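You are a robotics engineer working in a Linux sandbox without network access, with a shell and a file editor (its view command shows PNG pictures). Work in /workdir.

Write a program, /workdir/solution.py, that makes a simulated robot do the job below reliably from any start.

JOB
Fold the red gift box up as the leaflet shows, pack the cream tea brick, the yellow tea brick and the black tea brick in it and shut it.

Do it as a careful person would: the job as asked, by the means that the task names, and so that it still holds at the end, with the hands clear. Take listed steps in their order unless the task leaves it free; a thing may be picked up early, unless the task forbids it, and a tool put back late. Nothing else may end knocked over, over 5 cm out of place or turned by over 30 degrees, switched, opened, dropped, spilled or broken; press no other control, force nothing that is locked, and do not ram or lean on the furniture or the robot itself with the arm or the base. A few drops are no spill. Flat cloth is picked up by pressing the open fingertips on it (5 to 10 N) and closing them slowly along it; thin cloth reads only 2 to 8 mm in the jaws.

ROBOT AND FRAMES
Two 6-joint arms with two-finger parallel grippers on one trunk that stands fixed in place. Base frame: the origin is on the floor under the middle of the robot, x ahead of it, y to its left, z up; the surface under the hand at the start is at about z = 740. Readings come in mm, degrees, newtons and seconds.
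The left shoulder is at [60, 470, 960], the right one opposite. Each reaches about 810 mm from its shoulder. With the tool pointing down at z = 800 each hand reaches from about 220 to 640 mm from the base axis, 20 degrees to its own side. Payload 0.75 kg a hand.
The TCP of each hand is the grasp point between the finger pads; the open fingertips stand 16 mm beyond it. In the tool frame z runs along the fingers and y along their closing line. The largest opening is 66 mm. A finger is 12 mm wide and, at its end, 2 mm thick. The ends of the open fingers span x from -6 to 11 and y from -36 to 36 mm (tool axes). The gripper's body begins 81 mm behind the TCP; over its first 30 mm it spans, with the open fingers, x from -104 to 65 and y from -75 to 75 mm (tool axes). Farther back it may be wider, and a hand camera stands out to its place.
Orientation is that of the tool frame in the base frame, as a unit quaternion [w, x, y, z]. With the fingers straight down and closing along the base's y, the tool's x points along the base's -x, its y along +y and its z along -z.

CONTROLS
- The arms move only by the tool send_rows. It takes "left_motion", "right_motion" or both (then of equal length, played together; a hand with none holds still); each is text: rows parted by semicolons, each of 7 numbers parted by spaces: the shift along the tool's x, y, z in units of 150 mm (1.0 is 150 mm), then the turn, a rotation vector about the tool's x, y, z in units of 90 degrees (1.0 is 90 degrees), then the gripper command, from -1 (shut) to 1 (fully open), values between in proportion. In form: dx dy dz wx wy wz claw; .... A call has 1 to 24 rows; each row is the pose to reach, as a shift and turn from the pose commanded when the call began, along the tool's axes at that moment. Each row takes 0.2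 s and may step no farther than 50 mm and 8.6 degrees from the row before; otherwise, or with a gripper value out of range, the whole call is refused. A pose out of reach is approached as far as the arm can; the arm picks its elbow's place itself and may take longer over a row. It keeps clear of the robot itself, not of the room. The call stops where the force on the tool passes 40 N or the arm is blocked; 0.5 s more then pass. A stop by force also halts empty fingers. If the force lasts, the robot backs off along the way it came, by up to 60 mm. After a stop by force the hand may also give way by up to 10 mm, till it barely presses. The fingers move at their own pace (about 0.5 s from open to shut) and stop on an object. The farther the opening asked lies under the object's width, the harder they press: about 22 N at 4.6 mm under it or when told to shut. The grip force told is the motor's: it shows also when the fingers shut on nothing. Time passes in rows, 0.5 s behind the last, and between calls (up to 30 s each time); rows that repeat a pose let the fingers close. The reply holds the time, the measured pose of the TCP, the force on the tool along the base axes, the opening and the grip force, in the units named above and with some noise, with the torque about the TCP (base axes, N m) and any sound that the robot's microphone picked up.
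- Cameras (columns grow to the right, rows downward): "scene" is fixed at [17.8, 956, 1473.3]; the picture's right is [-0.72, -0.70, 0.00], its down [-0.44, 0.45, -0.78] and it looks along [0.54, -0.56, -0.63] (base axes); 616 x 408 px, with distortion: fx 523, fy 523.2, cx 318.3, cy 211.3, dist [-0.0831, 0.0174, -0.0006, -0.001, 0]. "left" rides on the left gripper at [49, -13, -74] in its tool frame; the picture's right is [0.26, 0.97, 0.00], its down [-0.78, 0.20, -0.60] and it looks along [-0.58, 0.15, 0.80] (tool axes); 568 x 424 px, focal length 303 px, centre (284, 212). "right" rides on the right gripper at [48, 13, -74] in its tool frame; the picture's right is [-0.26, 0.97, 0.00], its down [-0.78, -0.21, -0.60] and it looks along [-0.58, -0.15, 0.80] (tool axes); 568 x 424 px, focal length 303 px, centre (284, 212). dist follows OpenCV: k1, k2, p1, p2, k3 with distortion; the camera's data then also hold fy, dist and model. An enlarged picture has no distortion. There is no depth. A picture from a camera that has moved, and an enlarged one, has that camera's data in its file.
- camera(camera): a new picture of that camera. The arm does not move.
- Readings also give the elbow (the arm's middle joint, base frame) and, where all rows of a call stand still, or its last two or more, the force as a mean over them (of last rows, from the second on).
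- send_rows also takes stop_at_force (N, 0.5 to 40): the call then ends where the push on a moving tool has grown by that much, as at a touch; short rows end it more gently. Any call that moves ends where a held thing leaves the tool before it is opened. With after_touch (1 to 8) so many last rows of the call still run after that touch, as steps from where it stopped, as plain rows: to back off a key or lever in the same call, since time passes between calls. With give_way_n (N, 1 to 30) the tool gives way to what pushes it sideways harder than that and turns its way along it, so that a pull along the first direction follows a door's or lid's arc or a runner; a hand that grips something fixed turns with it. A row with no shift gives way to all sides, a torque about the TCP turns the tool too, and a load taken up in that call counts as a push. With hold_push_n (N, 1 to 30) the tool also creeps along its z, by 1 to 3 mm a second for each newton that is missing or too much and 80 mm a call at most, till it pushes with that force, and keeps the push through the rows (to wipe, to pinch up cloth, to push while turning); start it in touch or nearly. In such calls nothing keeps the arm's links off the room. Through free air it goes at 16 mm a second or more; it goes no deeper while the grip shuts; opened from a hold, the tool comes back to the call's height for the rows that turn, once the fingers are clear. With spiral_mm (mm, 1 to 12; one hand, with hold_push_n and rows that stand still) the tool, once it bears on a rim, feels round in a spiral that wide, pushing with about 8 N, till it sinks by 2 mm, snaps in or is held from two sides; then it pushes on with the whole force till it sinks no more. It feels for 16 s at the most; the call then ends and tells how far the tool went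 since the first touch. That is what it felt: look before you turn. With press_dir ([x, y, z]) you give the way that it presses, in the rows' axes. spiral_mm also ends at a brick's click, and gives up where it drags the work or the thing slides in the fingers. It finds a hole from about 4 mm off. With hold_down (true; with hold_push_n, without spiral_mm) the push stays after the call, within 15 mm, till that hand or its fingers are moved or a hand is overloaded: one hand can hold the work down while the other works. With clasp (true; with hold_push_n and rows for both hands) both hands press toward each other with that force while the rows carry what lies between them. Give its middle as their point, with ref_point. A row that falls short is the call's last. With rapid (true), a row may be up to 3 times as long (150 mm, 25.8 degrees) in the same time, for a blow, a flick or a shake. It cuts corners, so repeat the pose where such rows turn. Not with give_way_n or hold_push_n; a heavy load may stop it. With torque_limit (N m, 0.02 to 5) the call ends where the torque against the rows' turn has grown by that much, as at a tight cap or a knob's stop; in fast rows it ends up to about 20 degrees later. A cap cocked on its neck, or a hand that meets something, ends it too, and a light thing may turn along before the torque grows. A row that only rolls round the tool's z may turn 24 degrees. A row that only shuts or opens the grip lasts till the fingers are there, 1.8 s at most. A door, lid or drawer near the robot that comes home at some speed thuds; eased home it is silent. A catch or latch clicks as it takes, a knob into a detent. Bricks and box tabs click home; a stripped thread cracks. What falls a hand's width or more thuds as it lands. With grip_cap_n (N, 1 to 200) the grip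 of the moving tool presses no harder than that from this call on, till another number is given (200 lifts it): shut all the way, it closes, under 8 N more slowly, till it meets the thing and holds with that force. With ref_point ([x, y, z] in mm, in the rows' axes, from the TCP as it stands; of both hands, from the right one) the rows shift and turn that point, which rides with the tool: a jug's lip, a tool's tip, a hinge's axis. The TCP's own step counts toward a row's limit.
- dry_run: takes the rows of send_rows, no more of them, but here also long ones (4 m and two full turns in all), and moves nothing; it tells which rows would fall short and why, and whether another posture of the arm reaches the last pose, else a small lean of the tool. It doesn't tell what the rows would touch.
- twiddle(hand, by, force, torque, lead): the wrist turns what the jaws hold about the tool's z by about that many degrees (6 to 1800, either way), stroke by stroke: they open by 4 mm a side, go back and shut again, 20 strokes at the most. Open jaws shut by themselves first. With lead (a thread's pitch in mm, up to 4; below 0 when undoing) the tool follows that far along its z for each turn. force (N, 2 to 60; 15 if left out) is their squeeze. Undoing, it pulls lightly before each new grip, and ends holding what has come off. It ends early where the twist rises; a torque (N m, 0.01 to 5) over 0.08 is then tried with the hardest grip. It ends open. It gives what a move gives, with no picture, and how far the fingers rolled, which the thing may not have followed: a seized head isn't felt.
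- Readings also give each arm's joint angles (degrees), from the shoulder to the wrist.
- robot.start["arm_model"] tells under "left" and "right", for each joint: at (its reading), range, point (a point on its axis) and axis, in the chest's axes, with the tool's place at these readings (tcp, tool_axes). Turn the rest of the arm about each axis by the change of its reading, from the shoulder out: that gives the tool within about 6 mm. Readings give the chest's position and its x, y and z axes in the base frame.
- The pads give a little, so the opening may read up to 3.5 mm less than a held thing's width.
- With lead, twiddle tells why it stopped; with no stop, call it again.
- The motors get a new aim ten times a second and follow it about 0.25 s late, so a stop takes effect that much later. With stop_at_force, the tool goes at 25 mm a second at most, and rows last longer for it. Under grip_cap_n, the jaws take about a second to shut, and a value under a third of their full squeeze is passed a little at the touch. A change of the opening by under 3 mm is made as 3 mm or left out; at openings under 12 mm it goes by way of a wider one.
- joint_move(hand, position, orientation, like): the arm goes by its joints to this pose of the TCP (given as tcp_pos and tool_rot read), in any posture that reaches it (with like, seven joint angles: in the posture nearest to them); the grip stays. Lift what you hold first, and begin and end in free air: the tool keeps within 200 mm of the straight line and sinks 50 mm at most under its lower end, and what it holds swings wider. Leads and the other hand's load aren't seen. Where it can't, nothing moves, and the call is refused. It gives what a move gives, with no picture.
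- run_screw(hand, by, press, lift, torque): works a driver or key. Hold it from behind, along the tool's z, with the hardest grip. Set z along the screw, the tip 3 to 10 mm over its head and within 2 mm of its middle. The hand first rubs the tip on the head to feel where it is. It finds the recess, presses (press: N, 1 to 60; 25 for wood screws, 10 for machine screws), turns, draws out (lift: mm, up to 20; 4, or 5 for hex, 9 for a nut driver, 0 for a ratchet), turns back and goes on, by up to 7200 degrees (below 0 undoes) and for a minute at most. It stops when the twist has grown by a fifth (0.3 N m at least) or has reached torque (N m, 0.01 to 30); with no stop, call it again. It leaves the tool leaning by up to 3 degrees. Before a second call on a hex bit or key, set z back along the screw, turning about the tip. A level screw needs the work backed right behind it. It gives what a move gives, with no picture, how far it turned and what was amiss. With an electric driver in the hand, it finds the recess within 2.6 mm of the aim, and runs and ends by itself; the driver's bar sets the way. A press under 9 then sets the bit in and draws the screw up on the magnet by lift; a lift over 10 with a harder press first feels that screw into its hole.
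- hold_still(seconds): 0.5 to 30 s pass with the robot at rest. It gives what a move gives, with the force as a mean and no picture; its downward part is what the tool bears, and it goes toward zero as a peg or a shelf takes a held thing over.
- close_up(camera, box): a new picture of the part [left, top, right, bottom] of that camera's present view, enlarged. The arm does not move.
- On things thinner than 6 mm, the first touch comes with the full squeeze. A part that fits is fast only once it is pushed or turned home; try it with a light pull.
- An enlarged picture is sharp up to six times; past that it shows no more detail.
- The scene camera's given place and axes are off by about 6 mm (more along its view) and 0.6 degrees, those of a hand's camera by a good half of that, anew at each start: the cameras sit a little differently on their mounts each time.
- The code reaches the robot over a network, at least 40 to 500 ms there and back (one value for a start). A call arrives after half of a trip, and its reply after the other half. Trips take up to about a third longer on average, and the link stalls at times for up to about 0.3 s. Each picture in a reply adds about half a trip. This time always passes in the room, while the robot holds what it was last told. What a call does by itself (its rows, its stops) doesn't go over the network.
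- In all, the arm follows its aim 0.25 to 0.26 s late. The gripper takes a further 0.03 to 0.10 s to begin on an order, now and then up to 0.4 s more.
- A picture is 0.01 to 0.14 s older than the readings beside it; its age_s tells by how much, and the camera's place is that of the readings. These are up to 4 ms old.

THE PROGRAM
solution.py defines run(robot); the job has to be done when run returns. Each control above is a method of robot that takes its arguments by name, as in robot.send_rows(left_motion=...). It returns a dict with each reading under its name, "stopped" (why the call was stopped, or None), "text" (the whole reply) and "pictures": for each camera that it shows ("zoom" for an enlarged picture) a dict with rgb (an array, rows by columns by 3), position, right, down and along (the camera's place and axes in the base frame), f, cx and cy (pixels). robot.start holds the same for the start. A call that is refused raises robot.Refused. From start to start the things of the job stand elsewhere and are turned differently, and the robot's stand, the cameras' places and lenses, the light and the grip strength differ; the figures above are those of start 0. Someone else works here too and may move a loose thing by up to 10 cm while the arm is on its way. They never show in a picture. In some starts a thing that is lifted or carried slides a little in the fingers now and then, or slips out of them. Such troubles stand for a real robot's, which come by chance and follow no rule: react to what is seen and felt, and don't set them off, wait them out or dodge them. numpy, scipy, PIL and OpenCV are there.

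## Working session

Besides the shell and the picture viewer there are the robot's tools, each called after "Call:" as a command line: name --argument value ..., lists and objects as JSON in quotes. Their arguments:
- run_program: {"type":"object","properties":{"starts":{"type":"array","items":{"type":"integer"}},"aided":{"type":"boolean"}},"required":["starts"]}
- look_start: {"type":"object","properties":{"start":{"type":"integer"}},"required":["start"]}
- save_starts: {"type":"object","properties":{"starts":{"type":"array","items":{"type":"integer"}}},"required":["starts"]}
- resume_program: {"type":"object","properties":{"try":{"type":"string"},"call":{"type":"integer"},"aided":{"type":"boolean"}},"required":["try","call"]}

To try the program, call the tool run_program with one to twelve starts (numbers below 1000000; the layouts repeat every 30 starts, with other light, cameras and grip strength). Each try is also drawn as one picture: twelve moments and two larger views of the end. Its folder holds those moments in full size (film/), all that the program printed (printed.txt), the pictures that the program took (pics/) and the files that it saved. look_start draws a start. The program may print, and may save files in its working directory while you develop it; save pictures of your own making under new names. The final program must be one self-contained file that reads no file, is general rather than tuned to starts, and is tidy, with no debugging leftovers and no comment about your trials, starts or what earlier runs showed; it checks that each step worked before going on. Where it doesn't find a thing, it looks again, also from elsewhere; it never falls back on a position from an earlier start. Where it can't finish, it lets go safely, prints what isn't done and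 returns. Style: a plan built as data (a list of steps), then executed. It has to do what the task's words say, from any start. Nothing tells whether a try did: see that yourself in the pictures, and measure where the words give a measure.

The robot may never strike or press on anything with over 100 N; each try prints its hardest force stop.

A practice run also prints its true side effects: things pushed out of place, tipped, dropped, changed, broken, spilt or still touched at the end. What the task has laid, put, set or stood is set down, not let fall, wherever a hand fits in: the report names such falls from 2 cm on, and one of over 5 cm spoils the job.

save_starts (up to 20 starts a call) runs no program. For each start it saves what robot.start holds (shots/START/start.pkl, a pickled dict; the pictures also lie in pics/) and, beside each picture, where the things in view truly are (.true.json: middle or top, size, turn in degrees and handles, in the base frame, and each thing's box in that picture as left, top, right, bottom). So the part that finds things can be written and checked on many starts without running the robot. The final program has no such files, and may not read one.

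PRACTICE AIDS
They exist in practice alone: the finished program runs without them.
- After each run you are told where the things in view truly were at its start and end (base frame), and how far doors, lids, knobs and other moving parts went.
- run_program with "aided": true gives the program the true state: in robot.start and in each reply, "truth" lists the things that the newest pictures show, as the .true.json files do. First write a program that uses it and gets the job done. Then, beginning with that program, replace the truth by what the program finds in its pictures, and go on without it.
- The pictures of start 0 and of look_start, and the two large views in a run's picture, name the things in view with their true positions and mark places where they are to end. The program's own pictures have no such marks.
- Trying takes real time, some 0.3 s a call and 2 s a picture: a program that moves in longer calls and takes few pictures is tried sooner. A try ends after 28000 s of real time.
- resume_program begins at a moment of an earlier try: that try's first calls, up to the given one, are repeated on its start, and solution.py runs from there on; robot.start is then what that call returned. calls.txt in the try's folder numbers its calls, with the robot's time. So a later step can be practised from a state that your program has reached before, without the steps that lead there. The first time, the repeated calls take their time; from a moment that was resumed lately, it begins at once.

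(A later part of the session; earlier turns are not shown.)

```bash
cd /workdir && cat src/i_moves.py src/k_plan.py
```

```text
# ---------------------------------------------------------------- handling the box

HALF_TURN = about(TIP, UP, 180)
HAND_CORNERS = np.vstack(HAND_BLOCKS)
KEEP_OUT = np.array([[(-900, -900, 0), (900, 900, TABLE)], [(-900, -900, 0), (180, 900, TABLE + 95)],
                     [(600, -900, 0), (900, -175, TABLE + 150)], [(600, 240, 0), (900, 900, TABLE + 265)]])
TRUNK = np.array([[(-900, -900, 0), (175, 900, TABLE + 195)]])      # the robot keeps the hand's rail and camera out of it
HUB = np.array([423.0, 30.0, 0.0])              # the blank's middle goes here to be turned

# Where closed fingertips press the box down; the hand leans toward a heading and is rolled about its axis.
Hold = namedtuple("Hold", "spot toward lean roll force")


def leaning(toward, lean, roll=0.0):
    """Axes of a hand that leans toward a heading; with no roll its fingers close along that heading."""
    return rot(heading(toward + 90), lean) @ axes(-UP, heading(toward + roll))


def tip_at(R, point, opening=0.0):
    """The pose with the fingertip on the tool's +y side at a point."""
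    return pose(R, point - R @ (TIP + opening / 2 * V))


def straddle(toward, lean, point, opening, push=NO_PUSH):
    """A leaning hand with its lower fingertip at a point."""
    return Way(tip_at(leaning(toward, lean), point, opening), opening, np.array(push, float))


def on_panel(name, angles, point):
    """Where a point of the flat blank comes to lie, kept off the table, and the way that its panel folds there."""
    T = panel_poses(angles)[name]
    return np.maximum(apply(T, point), [-np.inf, -np.inf, 1.5]), T[:3, 2]


def moved(way, by):
    return way._replace(pose=shift(by) @ way.pose)


def backed(way, by):
    return Way(way.pose @ shift(-by * UP), way.opening)


def space(T):
    """How far the hand's body keeps from the table, the robot itself and the table's far corners."""
    corners = apply(T, HAND_CORNERS)[:, None]
    return min(np.maximum(boxes[:, 0] - points, points - boxes[:, 1]).max(2).min()
               for points, boxes in ((corners, KEEP_OUT), (corners[:16], TRUNK)))


def handy(rig, hand, ways):
    """These ways of the box frame or the same with the tool half turned, whichever suits the joints and the room."""
    arm = rig.arms[hand]

    def ease(option):
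        poses = [rig.belief.box @ way.pose for way in option]
        rolls = [arm.chain.inverse(T)[0][5] for T in poses]
        return min(20, *map(arm.room, poses), *map(space, poses)) - np.abs(rolls).max() / 20 - 50 * (np.ptp(rolls) > 270)

    return max((ways, [way._replace(pose=way.pose @ HALF_TURN) for way in ways]), key=ease)


def raised(rig, hand, T, least=100):
    """A pose lifted clear of the box, leaning toward the shoulder where the arm needs that."""
    arm = rig.arms[hand]
    level = rig.belief.table + max(np.vstack(outlines(rig.belief.angles))[:, 2].max() + 55, least)
    T = shift(max(level - apply(T, TIP)[2], 0) * UP) @ T
    for _ in range(10):
        if arm.room(T) > 3:
            break
        T = about(apply(T, TIP), np.cross(UP, arm.chain.shoulder - T[:3, 3]), 2) @ T
    return T


def rise(rig, hand, least=100):
    arm = rig.arms[hand]
    T = raised(rig, hand, arm.goal, least)
    if T[2, 3] > arm.goal[2, 3] + 2:
        rig.go(hand, [Way(T)], speed=25)


def travel(rig, hand, way):
    """Up, over the box and down to a way of the base frame."""
    rise(rig, hand)
    rig.swing(hand, raised(rig, hand, way.pose), way.opening)
    rig.go(hand, [Way(way.pose)], speed=18)


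def approach(rig, hand, way):
    """Goes to a way of the box frame that is just short of the work, and looks."""
    travel(rig, hand, placed(rig.belief.box, [way])[0])
    look(rig, hand)


def withdraw(rig, hand, by=40):
    """Backs off along the fingers."""
    rig.arms[hand].pressing = 0.0
    rig.go(hand, [backed(Way(rig.arms[hand].goal), by)], speed=16)


def hold(rig, hand, how):
    """Presses the box to the table; the force reading, friction and all, is kept well under the robot's limit."""
    arm, way = rig.arms[hand], Way(tip_at(leaning(how.toward, how.lean, how.roll), how.spot), 0)
    approach(rig, hand, moved(way, 14 * UP))
    rig.work(hand, [way._replace(push=-share * how.force * UP) for share in (0.35, 0.7)])
    arm.pressing = float(np.clip(0.7 * how.force + 0.8 * (30 - arm.force), 10, how.force))


def short_of(rig, hand, way):
    """From where the fingertips are to where a way of the box frame wants them."""
    return apply(way.pose, TIP) - apply(inv(rig.belief.box), rig.arms[hand].tip)


def slide_in(rig, hand, start, end, above=1.6):
    """Feels for the table with a fingertip, then slides that just above it, where it cannot dig in; returns its level.

    The joints' friction lifts or lowers the tip as it sets out, which is made good over the first few mm.
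    """
    rig.work(hand, [start._replace(push=-3 * UP)])
    level, more = np.clip(-short_of(rig, hand, start)[2], -2.5, 2.5), 0.0
    start, run = moved(Way(start.pose), (level + above) * UP), (end.pose - start.pose)[:3, 3]
    for stage in ([0, 3], [6.5], [np.inf]):
        ways = [moved(start, limited(run, mm)) for mm in stage]
        rig.work(hand, [moved(way, more * UP) for way in ways], speed=6)
        more = np.clip(more + 0.7 * short_of(rig, hand, ways[-1])[2], -2.4, 1.8)
    return level


def pinch(rig, hand, way, widths, cap=NO_CAP):
    """Shuts the fingers at a way of the box frame and checks what they hold."""
    rig.work(hand, [way._replace(opening=0)] * 2, cap=cap)
    check_grip(rig, hand, widths)


def check_grip(rig, hand, widths):
    if not widths[0] < rig.arms[hand].width < widths[1]:
        raise Trouble(f"the {hand} hand does not hold what it should (opening {rig.arms[hand].width:.0f} mm)")


def release(rig, hand, opening):
    rig.go(hand, [Way(rig.arms[hand].goal, opening)] * 2, cap=NO_CAP)
    withdraw(rig, hand)


def follow(rig, hand, ways, chunk=3, within=3.0, tries=2, extra=NO_PUSH):
    """Follows ways of the box frame against a load: what the fingertips lag behind is added to the push."""
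    arm, ways = rig.arms[hand], placed(rig.belief.box, ways)
    for first in range(0, len(ways), chunk):
        part = ways[first:first + chunk]
        for _ in range(tries):
            pushed = [way._replace(push=limited(way.push + extra, 22)) for way in part]
            rig.go(hand, pushed)
            lag = apply(part[-1].pose, TIP) - arm.tip
            extra = pushed[-1].push - part[-1].push + 0.7 * arm.stiffness() @ lag
            if np.linalg.norm(lag) < within:
                break
            part = part[-1:]
    return extra


WALL_WIDTHS, EAR_WIDTHS, EAR_OPENING = (0.6, 9), (36, 40), 40.4


def edge_grip(angles, name, v):
    """Fingers over the top edge of a raised side or ear."""
    s = np.sign(PANELS[name].pivot[0])
    return panel_poses(angles)[name] @ tip_at(axes(-s * U, UP), np.array([s * 127.2, v, MID]))


def pinch_edge(rig, hand, grip):
    approach(rig, hand, Way(shift(34 * UP) @ grip, 26))
    rig.work(hand, [Way(grip)])
    pinch(rig, hand, Way(grip), WALL_WIDTHS)


def ear_grip(side, lean):
    """Fingertips on the table at both edges of a flat back ear."""
    return tip_at(leaning(90, lean, 90), np.array([SIGN[side] * 124.2, 78, 5 * abs(np.sin(np.radians(lean)))]))


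def tipped(grip, tilt):
    """A grip on an ear, with the hand leaning outward about its outer fingertip."""
    tip = apply(grip, TIP)
    return about(tip + np.sign(tip[0]) * EAR_OPENING / 2 * U, np.sign(tip[0]) * V, tilt) @ grip


def pinch_ear(rig, hand, grip):
    """The outer fingertip nudges the ear's edge, which puts the inner one over the slit beside the ear; that is then tipped in.

    Returns the height at which the table was felt.
    """
    def way(tilt, out, up=0.0, push=0.0):
        return Way(shift(np.sign(apply(grip, TIP)[0]) * out * U + up * UP) @ tipped(grip, tilt), None, -push * UP)

    asked = EAR_OPENING
    approach(rig, hand, way(7, 11, 20)._replace(opening=asked + 8))
    for _ in range(4):
        rig.work(hand, [way(7, 11, 8)._replace(opening=asked + more) for more in (8, 8, 0, 0)], cap=NO_CAP)
        miss = EAR_OPENING - rig.arms[hand].width
        if abs(miss) < 0.45:
            break
        asked += 0.6 * miss
    level = slide_in(rig, hand, way(7, 11), way(7, -2), 0.8)
    rig.work(hand, [way(tilt, tilt / 3 - 4.5, level + tilt / 10, 4 * (tilt < 1)) for tilt in (5.5, 4, 3, 2, 1, 0, -0.5)])
    pinch(rig, hand, way(0, -4.5, level, 3), EAR_WIDTHS, cap=18)
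    rig.belief.nudge_box(-short_of(rig, hand, Way(grip))[0] * U)
    return level


def box_path(start, goal):
    """Poses in small steps from start to goal; a large turn is made on the hub."""
    turn, ends = wrap(yaw_of(goal) - yaw_of(start)), [apply(T, MIDDLE) for T in (start, goal)]
    hub = HUB + ends[0][2] * UP
    stations = [(ends[0], 0)] + [(hub, 0), (hub, turn)] * (abs(turn) > 20) + [(ends[1], turn)]
    path = [start]
    for (a, yaw_a), (b, yaw_b) in zip(stations, stations[1:]):
        count = int(max(np.linalg.norm(b - a) / 12, abs(yaw_b - yaw_a) / 4)) + 1
        path += [pose(spin(2, yaw_of(start) + yaw_a + s * (yaw_b - yaw_a)), a + s * (b - a)) @ shift(-MIDDLE)
                 for s in np.arange(1, count + 1) / count]
    return path


def handles(angles):
    """Grips to move the box by, the upright ones first: a side's wall once it stands, else its flat back ear."""
    for lean in (0, 12, -12, 22, -22) if angles["back"] < 15 else (0, -12, -22):
        for side in HANDS:
            stands = angles[side + " side"] > 60
            wall = edge_grip(angles, side + " side", 0)
            grip = about(apply(wall, TIP), -U, lean) @ wall if stands else ear_grip(side, lean)
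            if stands or angles[side + " side"] < 20:
                yield from ((stands, T) for T in (grip, grip @ HALF_TURN))


def range_of(arm, path, grip, stands):
    """Through how many poses of the box's path an arm can keep this grip."""
    roll = None
    if not stands and arm.room(path[0] @ shift(20 * UP) @ tipped(grip, 7)) < 2:
        return 0
    for k, box in enumerate(path):
        T = box @ grip
        was, roll = roll, arm.chain.inverse(T)[0][5]
        if arm.room(T) < 4 or T[0, 3] < 280 or space(T) < 15 or was is not None and abs(roll - was) > 90:
            return k
    return len(path)


def is_at(box, place, mm=15, degrees=5):
    away = np.linalg.norm(apply(box, MIDDLE)[:2] - apply(place, MIDDLE)[:2])
    return away < mm and abs(wrap(yaw_of(box) - yaw_of(place))) < degrees


def bring(rig, place):
    """Slides and turns the box to a place, in as many pulls as the arms' reach calls for."""
    belief = rig.belief
    for _ in range(8):
        if is_at(belief.box, place):
            return
        goal = shift(belief.table * UP) @ place
        path = box_path(belief.box, goal)
        options = [(range_of(arm, path, grip, stands), hand, stands, grip)
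                   for stands, grip in handles(belief.angles) for hand, arm in rig.arms.items()]
        count, hand, stands, grip = max(options, key=lambda option: option[0], default=(0, None, None, None))
        if count < min(4, len(path)):
            floor = apply(belief.box, MID * UP)
            draw_near(rig, floor, limited((HUB - floor) * [1, 1, 0], 130))
        else:
            stow(rig, OTHER[hand])
            (pinch_edge if stands else pinch_ear)(rig, hand, grip)
            path, lift = [belief.box] + path[1:count], shift((3 if stands else 7) * UP)
            rig.go(hand, [Way(lift @ box @ grip) for box in path] + [Way(shift(UP) @ path[-1] @ grip)], speed=16)
            belief.set_box(path[-1], 3, 2)
            release(rig, hand, rig.arms[hand].width + (16 if stands else 4))
            rise(rig, hand)
        survey(rig)
    raise Trouble("the box does not come to its place")


def draw_near(rig, point, by):
    """Drags a thing that no grip reaches, with the closed fingertips pressed on a point of its top."""
    hand = min(HANDS, key=lambda name: np.linalg.norm(point - rig.arms[name].chain.shoulder))
    arm = rig.arms[hand]

    def ease(T):
        poses = [shift(step) @ T for step in (0 * UP, 20 * UP, by)]
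        return min(6, *map(arm.room, poses)) + min(20, *map(space, poses)) / 8 - T[2, 2] - abs(arm.chain.inverse(T)[0][5]) / 180

    T = max((tip_at(leaning(bearing(arm.chain.shoulder - point), lean, roll), point)
             for lean in range(-28, 51, 6) for roll in range(0, 360, 30)), key=ease)
    stow(rig, OTHER[hand])
    travel(rig, hand, Way(shift(12 * UP) @ T, 0))
    rig.go(hand, [Way(T, 0, -8 * UP), Way(T, 0, -15 * UP), Way(shift(by) @ T, 0, -15 * UP + 6 * unit(by))])
    withdraw(rig, hand)
    rise(rig, hand)


# ---------------------------------------------------------------- the plan

# Where the box lies for each part of the work, so that both hands reach it leaning to their own sides.
SIDES, FRONT, WINGS, LID = flat(375, 0, -90), flat(405, 20, 0), flat(505, 0, 90), flat(400, -70, 0)

SIDE_HOLD = Hold((-15, 0, 1), 180, 20, 0, 22)
EAR_HOLD = Hold((-50, -10, 1), 180, 15, 90, 20)
FRONT_HOLD = Hold((20, -76, 1), 270, 25, 180, 20)
KINK_HOLD = Hold((-21, -89, 1), 90, 42, 0, 24)
FLOOR_HOLD = Hold((0, 24, 1), 90, 42, 0, 24)
LID_HOLD = Hold((-45, 130, 1), 180, 25, 180, 22)
WING_HOLD = Hold((-20, 165, 1), 180, 25, 180, 24)
FLAP_HOLD = Hold((-20, 150, 1), 260, 35, 200, 24)
WALL_HOLD = Hold((-18, -56, 48.5), 270, 40, 180, 20)

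# A step: its name, where the box must lie, what to do, the range of angles for each fold that shows it done,
# and a further check if it needs one.
Step = namedtuple("Step", "what place act folds done", defaults=({}, None))


def make_plan():
    plan = [Step("find the blank", None, get_bearings)]
    plan += [Step(f"lay the {nth} brick aside", None, lay_aside, {}, lambda rig, rest=rest: len(strays(rig)) <= rest)
             for nth, rest in (("first", 2), ("second", 1), ("third", 0))]
    plan += [Step("calibrate the arms at the work place", SIDES, calibrate)]
    for side in HANDS:
        name = side + " side"
        plan += [Step(f"start the {name}", SIDES, partial(start_side, side=side), {name: (6, 110)})]
    for side in HANDS:
        name = side + " side"
        act = partial(sweep, hand=side, name=name, top=153, radius=35, along=0 * V, holder=mirrored(SIDE_HOLD, side))
        plan += [Step(f"fold the {name} up", SIDES, act, {name: (70, 100)})]
    for side in HANDS:
        holder = mirrored(EAR_HOLD, side)
        plan += [Step(f"turn the {side} {end} ear in", SIDES, partial(turn_ear, side=side, end=end, holder=holder),
                      {f"{side} {end} ear": (66, 105)}) for end in ("front", "back")]
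        plan += [Step(f"square the {side} back ear", SIDES, partial(flatten_ear, side=side, holder=holder),
                      {side + " back ear": (85, 105)})]
    plan += [Step("start the front wall", FRONT, partial(start_crease, crease="front", top=32, side="left", holder=FRONT_HOLD),
                  {"front": (3.5, 110)}),
             Step("bend the inner wall", FRONT, partial(kink, holder=KINK_HOLD), {"top": (42, 110)}),
             Step("lock the front wall", FRONT, partial(lock_front, holder=FLOOR_HOLD),
                  {"front": (80, 100), "top": (80, 100), "inner": (80, 100)}, lambda rig: "inner" not in rig.belief.free),
             Step("start the lid", WINGS, partial(start_crease, crease="lid", top=33, side="right", holder=LID_HOLD),
                  {"lid": (3.5, 60)})]
    for side in HANDS:
        name = side + " wing"
        act = partial(sweep, hand=OTHER[side], name=name, top=178, radius=27, along=12 * V, holder=mirrored(WING_HOLD, side))
        plan += [Step(f"fold the {name} up", WINGS, act, {name: (86, 105)})]
    act = partial(sweep, hand="left", name="flap", top=100, radius=27, along=0 * U, holder=FLAP_HOLD)
    plan += [Step("fold the flap up", LID, act, {"flap": (35, 100)}),
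             Step("raise the back wall", LID, partial(raise_back, holder=WALL_HOLD), {"back": (25, 100), "lid": (10, 100)})]
    plan += [Step(f"pack the {colour} brick", LID, partial(pack, colour=colour), {}, partial(is_packed, colour=colour))
             for colour in COLOURS]
    plan += [Step("check the bricks", LID, count_bricks, {}, lambda rig: all(is_packed(rig, colour) for colour in COLOURS)),
             Step("tuck the lid in", LID, partial(shut, holder=WALL_HOLD),
                  {"back": (80, 98), "lid": (79, 102), "flap": (50, 125)}),
             Step("press the lid flush", LID, press_flush, {"back": (82, 98), "lid": (85, 102)})]
    return plan


PLAN = make_plan()
TRIES = 6


def let_go(rig):
    """Opens the fingers a little and takes both hands back and up, out of the work."""
    for hand in reversed(HANDS):
        arm = rig.arms[hand]
        try:
            if arm.width > 0.5 or arm.opening > 0:
                rig.go(hand, [Way(arm.goal, arm.width + 30)] * 2, cap=NO_CAP)
            if arm.tip[2] < rig.belief.table + 150:
                withdraw(rig, hand, 70)
            rise(rig, hand, 190)
        except Trouble as trouble:
            print(f"the {hand} hand could not back off: {trouble}")
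        arm.pressing = 0.0


def is_done(rig, step):
    angles = rig.belief.angles
    folded = all(low <= angles[fold] <= high for fold, (low, high) in step.folds.items())
    return folded and (step.done is None or step.done(rig))


def attempt(rig, step, again):
    if again and step.place is not None:
        survey(rig, step.folds)
        if step.folds and is_done(rig, step):
            return True
    if step.place is not None:
        bring(rig, step.place)
    step.act(rig)
    if step.folds:
        survey(rig, step.folds)
    return is_done(rig, step)


def carry_out(rig, step):
    for count in range(TRIES):
        try:
            if attempt(rig, step, count > 0):
                return True
            print(f"{step.what}: the check shows it not done")
        except Trouble as trouble:
            print(f"{step.what}: {trouble}")
            let_go(rig)
    return False


def run(robot):
    rig = Rig(robot)
    for number, step in enumerate(PLAN):
        if not carry_out(rig, step):
            print("Not done:", "; ".join(left.what for left in PLAN[number:]))
            return
    print("The box is folded, packed and shut.")
```

```bash
cd /workdir && sed -n 1,300p src/j_folds.py
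```

```text
# ---------------------------------------------------------------- folding

def mirrored(how, side):
    """A hold that is given for work on the right side, for work on either."""
    u, v, z = how.spot
    return how if side == "right" else Hold((-u, v, z), 180 - how.toward, how.lean, 180 - how.roll, how.force)


def part(rig, hand):
    """Ends a piece of work: the holding hand lets go and both rise."""
    if rig.arms[OTHER[hand]].pressing:
        withdraw(rig, OTHER[hand], 60)
    for name in (hand, OTHER[hand]):
        rise(rig, name)


def gape(angles, name, point):
    return on_panel(name, angles, point)[0][2]


def start_side(rig, side):
    """Rocks a side up by its back ear, so that it stays open wide enough for a finger."""
    panel, top = PANELS[side + " side"], 32
    grip = ear_grip(side, -20)
    ways = handy(rig, side, [Way(about(panel.pivot - MID * UP, panel.axis, angle) @ grip, 0, -4 * UP)
                             for angle in range(0, top + 1, 4)])
    level = pinch_ear(rig, side, ways[0].pose)
    ways = [moved(way, level * UP) for way in ways]
    rig.work(side, ways[1:] + ways[-2:2:-2])
    rig.belief.expect({side + " side": springs_back_to(top)}, 4)
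    rig.work(side, [Way(shift(3 * UP) @ ways[4].pose, 48)] * 2, cap=NO_CAP)
    withdraw(rig, side)
    part(rig, side)


def sweep(rig, hand, name, top, radius, along, holder):
    """Slides a finger under a panel and sweeps it over to an angle, from which it springs back."""
    panel, angles = PANELS[name], rig.belief.angles
    toward, was, foot = bearing(panel.out), angles[name], panel.pivot + along - MID * UP

    def way(angle):
        point, normal = on_panel(name, {name: angle}, foot + radius * panel.out)
        load = 150 / radius * np.clip((angle - was) / (13 + 0.7 * abs(was)), 0, 1)
        lean, opening = np.interp(angle, [20, 90], [48, 35]), np.interp(angle, [20, 90], [60, 24])
        return straddle(toward, lean, point, opening, load * normal)

    first, rest = max(was - 15, 0), springs_back_to(top)
    ways = handy(rig, hand, [way(angle) for angle in np.linspace(first, top, int((top - first) / 8) + 2)])
    gap = panel.length - radius
    outside = moved(ways[0], (gap + 14) * panel.out)
    approach(rig, hand, moved(outside, 22 * UP))
    touch = max(gap - 0.9 * gape(rig.belief.angles, name, foot + panel.length * panel.out), 0)
    slide_in(rig, hand, outside, moved(ways[0], touch * panel.out))
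    hold(rig, OTHER[hand], holder)
    ears = [ear for ear in FOLDS if PANELS[ear].parent == name and abs(angles[ear]) < 20]
    rig.belief.expect({name: rest, **dict.fromkeys(ears, -11)}, 4)
    follow(rig, hand, ways, chunk=5, within=2)
    free = max(int(len(ways) * (rest - 14 - first) / (top - first)), 0)
    back = [Way(way.pose) for way in reversed(ways[free:])]
    rig.work(hand, back + [moved(back[-1], 18 * panel.out + 45 * UP)], speed=14)
    part(rig, hand)


def turn_ear(rig, side, end, holder):
    """Takes an ear of a raised side by its faces and turns it inward with the wrist."""
    name, angles, top = f"{side} {end} ear", rig.belief.angles, 150
    v, was = 85 * PANELS[name].out[1], angles[name]
    ways = handy(rig, side, [Way(edge_grip({**angles, name: angle}, name, v)) for angle in np.linspace(was, top, 22)])
    hold(rig, OTHER[side], holder)
    pinch_edge(rig, side, ways[0].pose)
    rig.belief.expect({name: springs_back_to(top)}, 6)
    rig.work(side, ways + ways[:int(21 * (90 - was) / (top - was)) - 1:-1], speed=24)
    release(rig, side, 22)
    part(rig, side)


def flatten_ear(rig, side, holder):
    """Squeezes a back ear flat against its side, so that it springs back to square and clears the back wall."""
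    name, angles, s = side + " back ear", rig.belief.angles, SIGN[side]

    def way(wall_angle, angle, gap=0.0):
        poses = panel_poses({side + " side": wall_angle, name: angle})
        outside = -8 * np.cos(np.radians(angle) / 2) - gap
        ear, wall = apply(poses[name], (s * 127.5, 86.2, outside)), apply(poses[side + " side"], (s * 127.5, 30.2, outside))
        return Way(tip_at(axes(-s * poses[side + " side"][:3, 0], wall - ear), (ear + wall) / 2), np.linalg.norm(wall - ear))

    wide, *ways = handy(rig, side, [way(angles[side + " side"], angles[name], 12)]
                        + [way(88, angle) for angle in np.linspace(angles[name], 170, 12)])
    hold(rig, OTHER[side], holder)
    approach(rig, side, moved(wide, 35 * UP))
    rig.work(side, [wide])
    rig.belief.expect({name: 92}, 6)
    rig.work(side, ways + [ways[-1]._replace(opening=0)] * 3)
    rig.work(side, [way._replace(opening=way.opening + 3) for way in ways[::-1]] + [wide, moved(wide, 45 * UP)], speed=16)
    part(rig, side)


def start_crease(rig, crease, top, side, holder):
    """Tips the tray toward a flat panel that is held down, so that the panel afterwards gapes off the table."""
    panel, wall = PANELS[crease], edge_grip(rig.belief.angles, side + " side", 35)
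    grip = about(apply(wall, TIP), panel.axis, 12) @ wall
    ways = handy(rig, "left", [Way(about(panel.pivot, panel.axis, -angle) @ grip, 0, -3 * UP)
                               for angle in np.linspace(0, top, 7)])
    pinch_edge(rig, "left", ways[0].pose)
    hold(rig, "right", holder)
    rig.belief.expect({crease: springs_back_to(top) - 1}, 3)
    rig.work("left", ways[1:] + ways[-1:] * 2 + [Way(way.pose) for way in ways[::-2]])
    withdraw(rig, "right", 50)
    release(rig, "left", 22)
    part(rig, "left")


def kink(rig, holder):
    """Bends the inner wall up from the held front wall, so that it leans inward when that is raised."""
    def way(angle):
        point, normal = on_panel("inner", {"top": 0.6 * angle, "inner": 0.4 * angle}, (22, -147.3, 0))
        return straddle(270, 38, point, np.interp(angle, [30, 80], [40, 16]), (6 + angle / 25) * normal * (angle > 0))

    ways = handy(rig, "right", [way(angle) for angle in range(0, 126, 5)])
    approach(rig, "right", moved(ways[0], 20 * UP - 22 * V))
    slide_in(rig, "right", moved(ways[0], -22 * V), moved(ways[0], -V))
    hold(rig, "left", holder)
    rig.belief.expect({"top": 53, "inner": 0}, 4)
    back = [Way(way.pose, way.opening) for way in ways[:8:-2]]
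    rig.work("right", ways + back + [moved(back[-1], 20 * UP - 25 * V)])
    part(rig, "right")


def clamp(outer, inner, push=NO_PUSH):
    """Fingers round the front wall, with their tips at these places (v, z)."""
    run = np.subtract(inner, outer)
    return straddle(270, bearing(run), np.r_[0, outer], np.linalg.norm(run), push)


WALL_FOOT = clamp((-63, 9), (-36, 4.5), -2 * UP)
RIDGE = Way(tip_at(leaning(150, 33, 180), np.array([-87, -60, 50])), 0)
BEHIND_RIDGE = moved(RIDGE, (-50, 140, 70))


def roll_way(hang, radius, back=0.0):
    """One fingertip backs the front wall; the other is on the inner wall, which hangs so many degrees below level."""
    c, s = np.cos(np.radians(hang)), np.sin(np.radians(hang))
    v = np.interp(hang, [0, 50], [-65.5, -63]) - back
    inner = (v + np.interp(hang, [-40, 0], [4, 7]) - back / 3 + radius * c + 1.5 * s,
             np.interp(hang, [-40, 0], [51, 46.5]) - radius * s + 1.5 * c)
    push = (0, np.interp(hang, [-40, 0, 20], [6, 3, 0]), -np.interp(hang, [-40, 0, 15, 50, 80], [0, 5, 10, 8, 4]))
    return clamp((v, min(np.interp(hang, [-45, 0, 20, 45, 90], [33, 32, 29, 23, 15.5]), inner[1])), inner, push)


def roll_over(rig, holder):
    """Raises the front wall, rolls the inner wall over the ears and brings it down to the floor; returns the last way.

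    Till the inner wall lies level the front wall leans back, or it would shove the ears inward and jam on them.
    """
    belief, hand = rig.belief, "right"
    raising = [straddle(270, 40, point, 64, normal * (4 + angle / 60) * (angle > 0)) for angle in range(0, 85, 6)
               for point, normal in [on_panel("front", {"front": angle}, (0, -100.5, 0))]]
    over = [straddle(270, lean, (0, -65.5, 33), opening, 6 * V)
            for lean, opening in ((46, 64), (52, 64), (59, 64), (59, 56), (59, 50), (59, 50))]
    rolling = [roll_way(hang, 31, 7) for hang in range(-54, -5, 6)] + [roll_way(-6, 31, back) for back in (4.5, 2, 0)]
    rolling += [roll_way(hang, 31) for hang in np.linspace(0, 24, 6)]
    sinking = [roll_way(25 + 7 * k, 34 + k) for k in range(6)] + [clamp((-63, 12), (-37, 10), -2 * UP), WALL_FOOT]
    ways = iter(handy(rig, hand, raising + over + rolling + sinking))
    raising, over, rolling, sinking = ([next(ways) for _ in stage] for stage in (raising, over, rolling, sinking))
    first = int(np.clip((belief.angles["front"] - 15) / 6, 0, 10))
    edge = min(corner[1] for ring in outlines(belief.angles)[1:4] for corner in ring)
    outside = moved(raising[first], min(edge - 8 + 100.5, -16) * V)
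    hold(rig, "left", holder)
    approach(rig, hand, moved(outside, 20 * UP))
    slide_in(rig, hand, outside, raising[first])
    rig.work(hand, raising[first + 1:])
    extra = follow(rig, hand, over + rolling, tries=3)
    if np.linalg.norm(short_of(rig, hand, rolling[-1])) > 5.5:
        raise Trouble("the inner wall jams on the ears")
    withdraw(rig, "left", 130)
    belief.expect({"front": 90, "top": 80, "inner": 100,
                   "left side": 89, "right side": 89, "left front ear": 89, "right front ear": 89}, 3)
    follow(rig, hand, sinking, chunk=2, extra=extra)
    return sinking[-1]


def squeeze_wall(rig, low):
    """Squeezes the double wall shut at its foot, which carries the tabs over their slots."""
    belief, arm = rig.belief, rig.arms["right"]
    for _ in range(4):
        rig.work("right", [low] + [low._replace(opening=0)] * 8, cap=NO_CAP)
        if arm.width < 13:
            break
    check_grip(rig, "right", (5, 13))
    belief.set_box(belief.box @ shift((apply(inv(belief.box), arm.tip)[1] + 58.3) * V), 2, 1)
    rig.work("right", [Way(tip_at(axes(-UP, low.pose[:3, 1]), np.array([0, -58.3, 7])), 0, -2 * UP)] * 3, cap=14)


def seat_tabs(rig):
    """While the right hand keeps the double wall shut, the left one presses on its top till the tabs click."""
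    clicks = rig.clicks
    rig.work("left", [BEHIND_RIDGE, backed(RIDGE, 70), backed(RIDGE, 14)], speed=20)
    look(rig, "left")
    for way in (moved(RIDGE, v * V) for v in (0, -3, 2.5)):
        rig.work("left", [moved(way, 6 * UP)] * 2)
        for force in (5, 14, 21, 27):
            rig.work("left", [way._replace(push=-force * UP)] * 3)
            if apply(inv(rig.belief.box), rig.arms["left"].tip)[2] < 44:
                break
        if rig.clicks > clicks:
            break
        rig.work("left", [backed(way, 14)])
    rig.go("right", [Way(rig.arms["right"].goal, 24)] * 3, cap=NO_CAP)
    withdraw(rig, "left", 80)
    withdraw(rig, "right", 60)
    part(rig, "right")


def lock_front(rig, holder):
    """Brings the inner wall down over the ears, unless it is there already, and seats its tabs."""
    if rig.belief.angles["front"] > 75:
        wide, low = handy(rig, "right", [clamp((-72, 11), (-22, 5)), WALL_FOOT])
        travel(rig, "left", placed(rig.belief.box, [BEHIND_RIDGE])[0])
        approach(rig, "right", moved(wide, 60 * UP))
        rig.work("right", [wide])
    else:
        low = roll_over(rig, holder)
    squeeze_wall(rig, low)
    seat_tabs(rig)
    if rig.clicks < 2:
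        raise Trouble("the tabs have not clicked")
    rig.belief.lock({"top": 89, "inner": 91, "left front ear": 89.5, "right front ear": 89.5})


def hook_way(back, lid, lean, radius):
    point, normal = on_panel("lid", {"back": back, "lid": lid}, (20, 106.5 + radius, 0))
    return straddle(90, lean, point, 64, 3 * normal)


def raise_back(rig, holder):
    """Lifts the lid by its far end till the back wall stands; both creases then keep a part of their bend."""
    back, lid = max(rig.belief.angles["back"], 0), rig.belief.angles["lid"]
    ways = [hook_way(angle, lid + min((angle - back) / 2, 12), np.interp(angle, [0, 40], [42, 50]),
                     np.interp(angle, [back, 60], [103, 92]))
            for angle in np.linspace(back, 90, 14)]
    ways += [hook_way(90, angle, 50, np.interp(angle, [20, 50], [92, 84])) for angle in np.linspace(25, 52, 5)]
    ways = handy(rig, "left", ways)
    hold(rig, "right", holder)
    low = moved(ways[0], -min(apply(ways[0].pose, TIP)[2] - 23, 5) * UP)
    approach(rig, "left", Way(shift(40 * V + 25 * UP) @ low.pose, 64))
    rig.work("left", [Way(shift(40 * V) @ low.pose)])
    rig.work("left", [Way(low.pose)], speed=7)
    rig.belief.expect({"back": 40, "lid": 22}, 8)
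    rig.work("left", ways + [Way(way.pose) for way in ways[:3:-1]])
    withdraw(rig, "left", 75)
    part(rig, "left")


def vee_way(back, lid, push=NO_PUSH):
    """The upper fingertip is on the lid; once the back wall stands, the lower one is behind it."""
    radius = np.interp(back + lid, [60, 110, 130], [85, 62, 52])
    point, _ = on_panel("lid", {"back": back, "lid": lid}, (5, 106.5 + radius, -1.5))
    lean = 50 if back + lid < 125 else np.degrees(np.arccos(np.clip((64.5 - point[1]) / FULL_OPENING, 0.64, 0.93)))
    return Way(tip_at(leaning(90, lean), point, -FULL_OPENING), FULL_OPENING, np.array(push, float))


def pusher_way(lid, flap, push, off=0.0):
    """Closed fingertips on the outside of the lid's flap."""
    radius = np.interp(lid, [70, 77], [26, 20])
    point, normal = on_panel("flap", {"back": 90, "lid": lid, "flap": flap}, (0, 219.5 + radius, -1.5 - off))
    return straddle(270, 48, point, 0, push * normal)


# The lid's and the flap's angles on the way in.
TUCK = [(58, 62), (59, 77), (60, 90), (61, 100), (61, 103), (62, 104), (65, 105), (68, 106), (71, 106), (74, 105), (77, 103)]


def same_turn(way, like):
    """A way with the tool half turned if that brings it nearer to another."""
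    return way if way.pose[:3, 0] @ like.pose[:3, 0] > 0 else way._replace(pose=way.pose @ HALF_TURN)


def lid_as_felt(rig, box):
    """The lid's angle and how far the box has slid back, from where the left hand's fingertips are."""
    arm = rig.arms["left"]
    tips = [apply(inv(box) @ arm.tool, TIP + side * arm.width / 2 * V) for side in (1, -1)]
    upper, lower = sorted(tips, key=lambda tip: tip[1])
    slide = lower[1] - 63
    return 93.3 - bearing((61.5 + slide - upper[1], upper[2] - 46.5)), slide


def tuck_flap(rig, vee, pusher, flap):
    """The left hand brings the lid down while the right one keeps up with it and bends the flap in behind the front wall.

    The flap is bent no farther than it must be: its spring against the front wall is what keeps the lid shut.
    """
    box, lid, slide, extra = rig.belief.box, 57.0, 0.0, {hand: np.zeros(3) for hand in HANDS}
    for aim, bend in TUCK:
        force = 9 * np.clip((bend - flap) / 45, 0.3, 1)
        for _ in range(6):
            ways = {"left": same_turn(vee_way(90, max(aim, 60), (0, -0.85 * force, -1 - 4 * (aim > 62))), vee),
                    "right": same_turn(pusher_way(min(lid + 2.5, max(aim + 1, lid), 78), bend, force), pusher)}
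            sent = {"left": ways["left"], "right": moved(ways["right"], slide * V)}
```

```bash
cd /workdir && sed -n 300,545p src/j_folds.py
```

```text
            sent = {"left": ways["left"], "right": moved(ways["right"], slide * V)}
            rig.play({hand: rig.arms[hand].track(placed(box, [way._replace(push=limited(way.push + extra[hand], 27))]), 12)
                      for hand, way in sent.items()})
            lid, slide = lid_as_felt(rig, box)
            slide *= bend > 70
            for hand, way in {**ways, "right": moved(ways["right"], slide * V)}.items():
                lag = apply(box @ way.pose, TIP) - rig.arms[hand].tip
                extra[hand] += 0.6 * box[:3, :3].T @ rig.arms[hand].stiffness() @ lag
            behind = lid < aim - 2
            extra["left"][2] = min(extra["left"][2], 0) - 2.5 * behind
            if not behind:
                break
        else:
            raise Trouble("the lid does not come down")


def shut(rig, holder):
    """Raises the back wall by the lid and brings that down with its flap tucked in."""
    belief, right = rig.belief, rig.arms["right"]
    back, lid, flap = (belief.angles[fold] for fold in ("back", "lid", "flap"))
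    angles = [(back + s * (90 - back), max(lid, min(lid + 10 * s, 45))) for s in np.linspace(0, 1, 9)]
    angles += [(90, angle) for angle in np.linspace(angles[-1][1], max(lid, 45), 3)]
    rising = [vee_way(a, b, 3.5 * rot(U, a + b) @ UP) for a, b in angles]
    over = [vee_way(90, angle, (0, -3, -5)) for angle in np.linspace(max(lid, 50), 60, 3)]
    closing = [vee_way(90, angle, -4 * UP) for angle in (81, 85, 88)]
    ways = iter(handy(rig, "left", rising + over + closing))
    rising, over, closing = ([next(ways) for _ in stage] for stage in (rising, over, closing))
    pusher, _ = handy(rig, "right", [pusher_way(53, flap, 0, 20), pusher_way(77, 103, 0)])
    hold(rig, "right", holder)
    approach(rig, "left", Way(shift(44 * V - 4 * UP) @ rising[0].pose, FULL_OPENING))
    belief.expect({"back": 87, "lid": 90, "flap": 89}, 3)
    rig.work("left", rising)
    right.pressing = 0.0
    rig.go("right", [moved(Way(right.goal), belief.box[:3, :3] @ (0, -45, 12))])
    rig.work("left", over)
    rig.work("right", [moved(pusher, (0, -30, -5)), pusher])
    tuck_flap(rig, over[-1], pusher, flap)
    withdraw(rig, "right", 70)
    follow(rig, "left", closing, chunk=1, within=2)
    rig.work("left", [Way(shift(by * (UP + V / 2)) @ closing[-1].pose) for by in (8, 50)])
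    part(rig, "left")


def press_flush(rig):
    """One fingertip presses the lid down until the other meets the top of the front wall."""
    way, = handy(rig, "right", [straddle(270, 0, (0, -57.5, 48), 30)])
    approach(rig, "right", moved(way, 30 * UP))
    rig.work("right", [way._replace(push=-force * UP) for force in (4, 8, 12, 12)], speed=8)
    height = apply(inv(rig.belief.box), rig.arms["right"].tip)[2]
    withdraw(rig, "right")
    part(rig, "right")
    if height > 52:
        raise Trouble("the lid does not go down flush")


# ---------------------------------------------------------------- the bricks

COLOURS = ("cream", "yellow", "black")
SLOTS = dict(zip(COLOURS, (-52, 0, 52)))        # along the box's U
BRICK_WIDTHS = (38, 48)
WAITING = [flat(x, -275, 0) for x in (335, 415, 495)]
OPEN_TABLE = np.array([400.0, -150.0])
FOOTPRINT = block(np.linspace(-22, 22, 5), np.linspace(-38, 38, 7), (0,))
FINGERTIPS = block((-29, 29), (-5, 5), (0,))


def brick_grip(lean):
    """In the brick's frame; the hand's camera is on its +y side."""
    return tip_at(leaning(90, lean, -90), 8 * UP)


def facing(T, other):
    """A brick's pose, half turned if that brings it nearer to another."""
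    return max((T, T @ flat(0, 0, 180)), key=lambda option: option[:3, 0] @ other[:3, 0])


def is_near(brick, place, mm, degrees):
    brick = facing(brick, place)
    return np.linalg.norm((brick - place)[:2, 3]) < mm and abs(wrap(yaw_of(brick) - yaw_of(place))) < degrees


def clearance(brick, points):
    """How far these points keep from a brick's sides."""
    return (np.abs(apply(inv(brick), points)[:, :2]) - BRICK[:2] / 2).max(1).min()


def elbow_room(brick, other):
    """How far a brick and the fingertips round it keep from another."""
    return clearance(other, apply(brick, np.vstack([FOOTPRINT, FINGERTIPS])))


def other_bricks(rig, colour):
    return [find_brick(rig, other) for other in COLOURS if other != colour]


def carrying_plan(rig, brick, places, leans):
    """The easiest way to take a brick to one of these places: the grip and the tool's poses here and there."""
    arm, options = rig.arms["right"], []
    for lean, turn, place in product(leans, (0, 180), places):
        grip = brick_grip(lean)
        here, there = brick @ flat(0, 0, turn) @ grip, place @ grip
        poses = [shift(up * UP) @ blend(here, there, s) for s, up in ((0, 0), (0, 45), (0.5, 45), (1, 45), (1, 0))]
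        roll = abs(arm.chain.inverse(here)[0][5] - arm.chain.inverse(there)[0][5])
        if roll < 170 and all(arm.room(T) > 3 and space(T) > 10 for T in poses):
            options.append((abs(lean) + roll / 20, grip, here, there))
    return min(options, key=lambda option: option[0])[1:] if options else None


def drag_brick(rig, brick, others):
    """Drags a brick toward the open table before the right arm, past the box and the other bricks."""
    box = apply(rig.belief.box, place_points(panel_poses(rig.belief.angles), RIM, RIM_OWNER))
    things = np.vstack([box] + [apply(other, FOOTPRINT) for other in others])

    def merit(step):
        room = min(25, *(clearance(shift(s * step) @ brick, things) for s in (0.3, 0.65, 1)))
        return 3 * room - np.linalg.norm((brick[:3, 3] + step)[:2] - OPEN_TABLE)

    step = max((length * heading(way) for length in (60, 120) for way in range(0, 360, 15)), key=merit)
    rig.bricks.clear()
    draw_near(rig, apply(brick, BRICK[2] * UP), step)


def pick(rig, colour, places, leans):
    """Takes a brick after a last look from above; returns the grip, the tool's pose there and the place to carry it to."""
    for _ in range(6):
        others, brick = other_bricks(rig, colour), find_brick(rig, colour)
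        plan = carrying_plan(rig, brick, places(others), leans)
        if plan is None or min(elbow_room(brick, other) for other in others) < -3:
            drag_brick(rig, brick, others)
            continue
        grip, here, there = plan
        stow(rig, "left")
        travel(rig, "right", Way(shift(45 * UP) @ here, FULL_OPENING))
        del rig.bricks[colour]
        if colour in spot(rig, brick, 130) and is_near(rig.bricks[colour], brick, 8, 8):
            here = facing(rig.bricks.pop(colour), here @ inv(grip)) @ grip
            rig.go("right", [Way(shift(18 * UP) @ here, 54)])
            rig.go("right", [Way(here)])
            rig.go("right", [Way(here, 0)] * 2, cap=15)
            check_grip(rig, "right", BRICK_WIDTHS)
            return grip, here, there @ inv(grip)
        rise(rig, "right")
    raise Trouble(f"the {colour} brick cannot be taken")


def carry(rig, poses, height):
    """Carries the brick at a height over these poses of the tool."""
    rig.go("right", [Way(shift(height * UP) @ T) for T in poses], speed=20)
    check_grip(rig, "right", BRICK_WIDTHS)


def grip_as_seen(rig, colour, grip):
    """The grip on the carried brick, which may have slid in the fingers."""
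    tool = rig.arms["right"].tool
    brick = tool @ inv(grip)
    view = take(rig, "right")
    seen = spot_bricks(view, rig.belief.camera(view)[0], brick, 25).get(colour, brick)
    rig.bricks[colour] = facing(seen, brick)
    return inv(rig.bricks[colour]) @ tool


def lower(rig, there):
    rig.go("right", [Way(shift(4 * UP) @ there), Way(there, None, -2 * UP)], speed=14)
    check_grip(rig, "right", BRICK_WIDTHS)
    if rig.arms["right"].tool[2, 3] > there[2, 3] + 8:
        raise Trouble("something lies where the brick should go")


def let_loose(rig, colour, there, grip):
    """Opens the fingers and looks where the brick lies."""
    rig.bricks.pop(colour, None)
    rig.go("right", [Way(there, 51)] * 2, cap=NO_CAP)
    rig.go("right", [Way(shift(20 * UP) @ there), Way(shift(55 * UP) @ there, FULL_OPENING)], speed=16)
    spot(rig, there @ inv(grip), 60)
    rise(rig, "right")
    find_brick(rig, colour)


def move_brick(rig, colour, places, leans, height, aim=None):
    """Carries a brick to one of the places that the others leave, which `aim` may correct.

    If something is amiss there, the brick goes back to where it lay.
    """
    grip, here, place = pick(rig, colour, places, leans)
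    try:
        carry(rig, [here, place @ grip], height)
        if aim:
            grip = grip_as_seen(rig, colour, grip)
            place = aim()
            carry(rig, [place @ grip], height - 3)
        lower(rig, place @ grip)
    except Trouble:
        rig.bricks.clear()
        check_grip(rig, "right", BRICK_WIDTHS)
        carry(rig, [place @ grip, here], height + 3)
        lower(rig, here)
        let_loose(rig, colour, here, grip)
        raise
    let_loose(rig, colour, place @ grip, grip)


def strays(rig):
    """The bricks that are not in the row to the right, the nearest to it first."""
    bricks = {colour: find_brick(rig, colour) for colour in COLOURS}
    return sorted((colour for colour, brick in bricks.items() if not any(is_near(brick, T, 15, 15) for T in WAITING)),
                  key=lambda colour: bricks[colour][1, 3])


def lay_aside(rig):
    """Puts one more brick into the row to the right, out of the blank's way."""
    def places(others):
        return [shift(rig.belief.table * UP) @ T @ flat(0, 0, turn) for T in WAITING for turn in (0, 180)
                if all(min(elbow_room(T, other), elbow_room(other, T)) > 6 for other in others)]

    for colour in strays(rig)[:1]:
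        move_brick(rig, colour, places, (0, 15, -15, 28, -28, 38), 30)


def slot(rig, colour):
    """The place of a brick on the box's floor."""
    return rig.belief.box @ flat(SLOTS[colour], 3, 0, CARD)


def is_packed(rig, colour):
    return is_near(find_brick(rig, colour), slot(rig, colour), 12, 10)


def pack(rig, colour):
    """Sets a brick on the box's floor."""
    def aim():
        look(rig, "right")
        return slot(rig, colour)

    move_brick(rig, colour, lambda others: [slot(rig, colour)], (0, -15, 15, 28), 56, aim)


def count_bricks(rig):
    """Looks into the box and packs again what is not at its place."""
    rig.bricks.clear()
    look_over(rig, apply(rig.belief.box, (0, -10, CARD)), 240)
    for colour in COLOURS:
        if not is_packed(rig, colour):
            pack(rig, colour)
```

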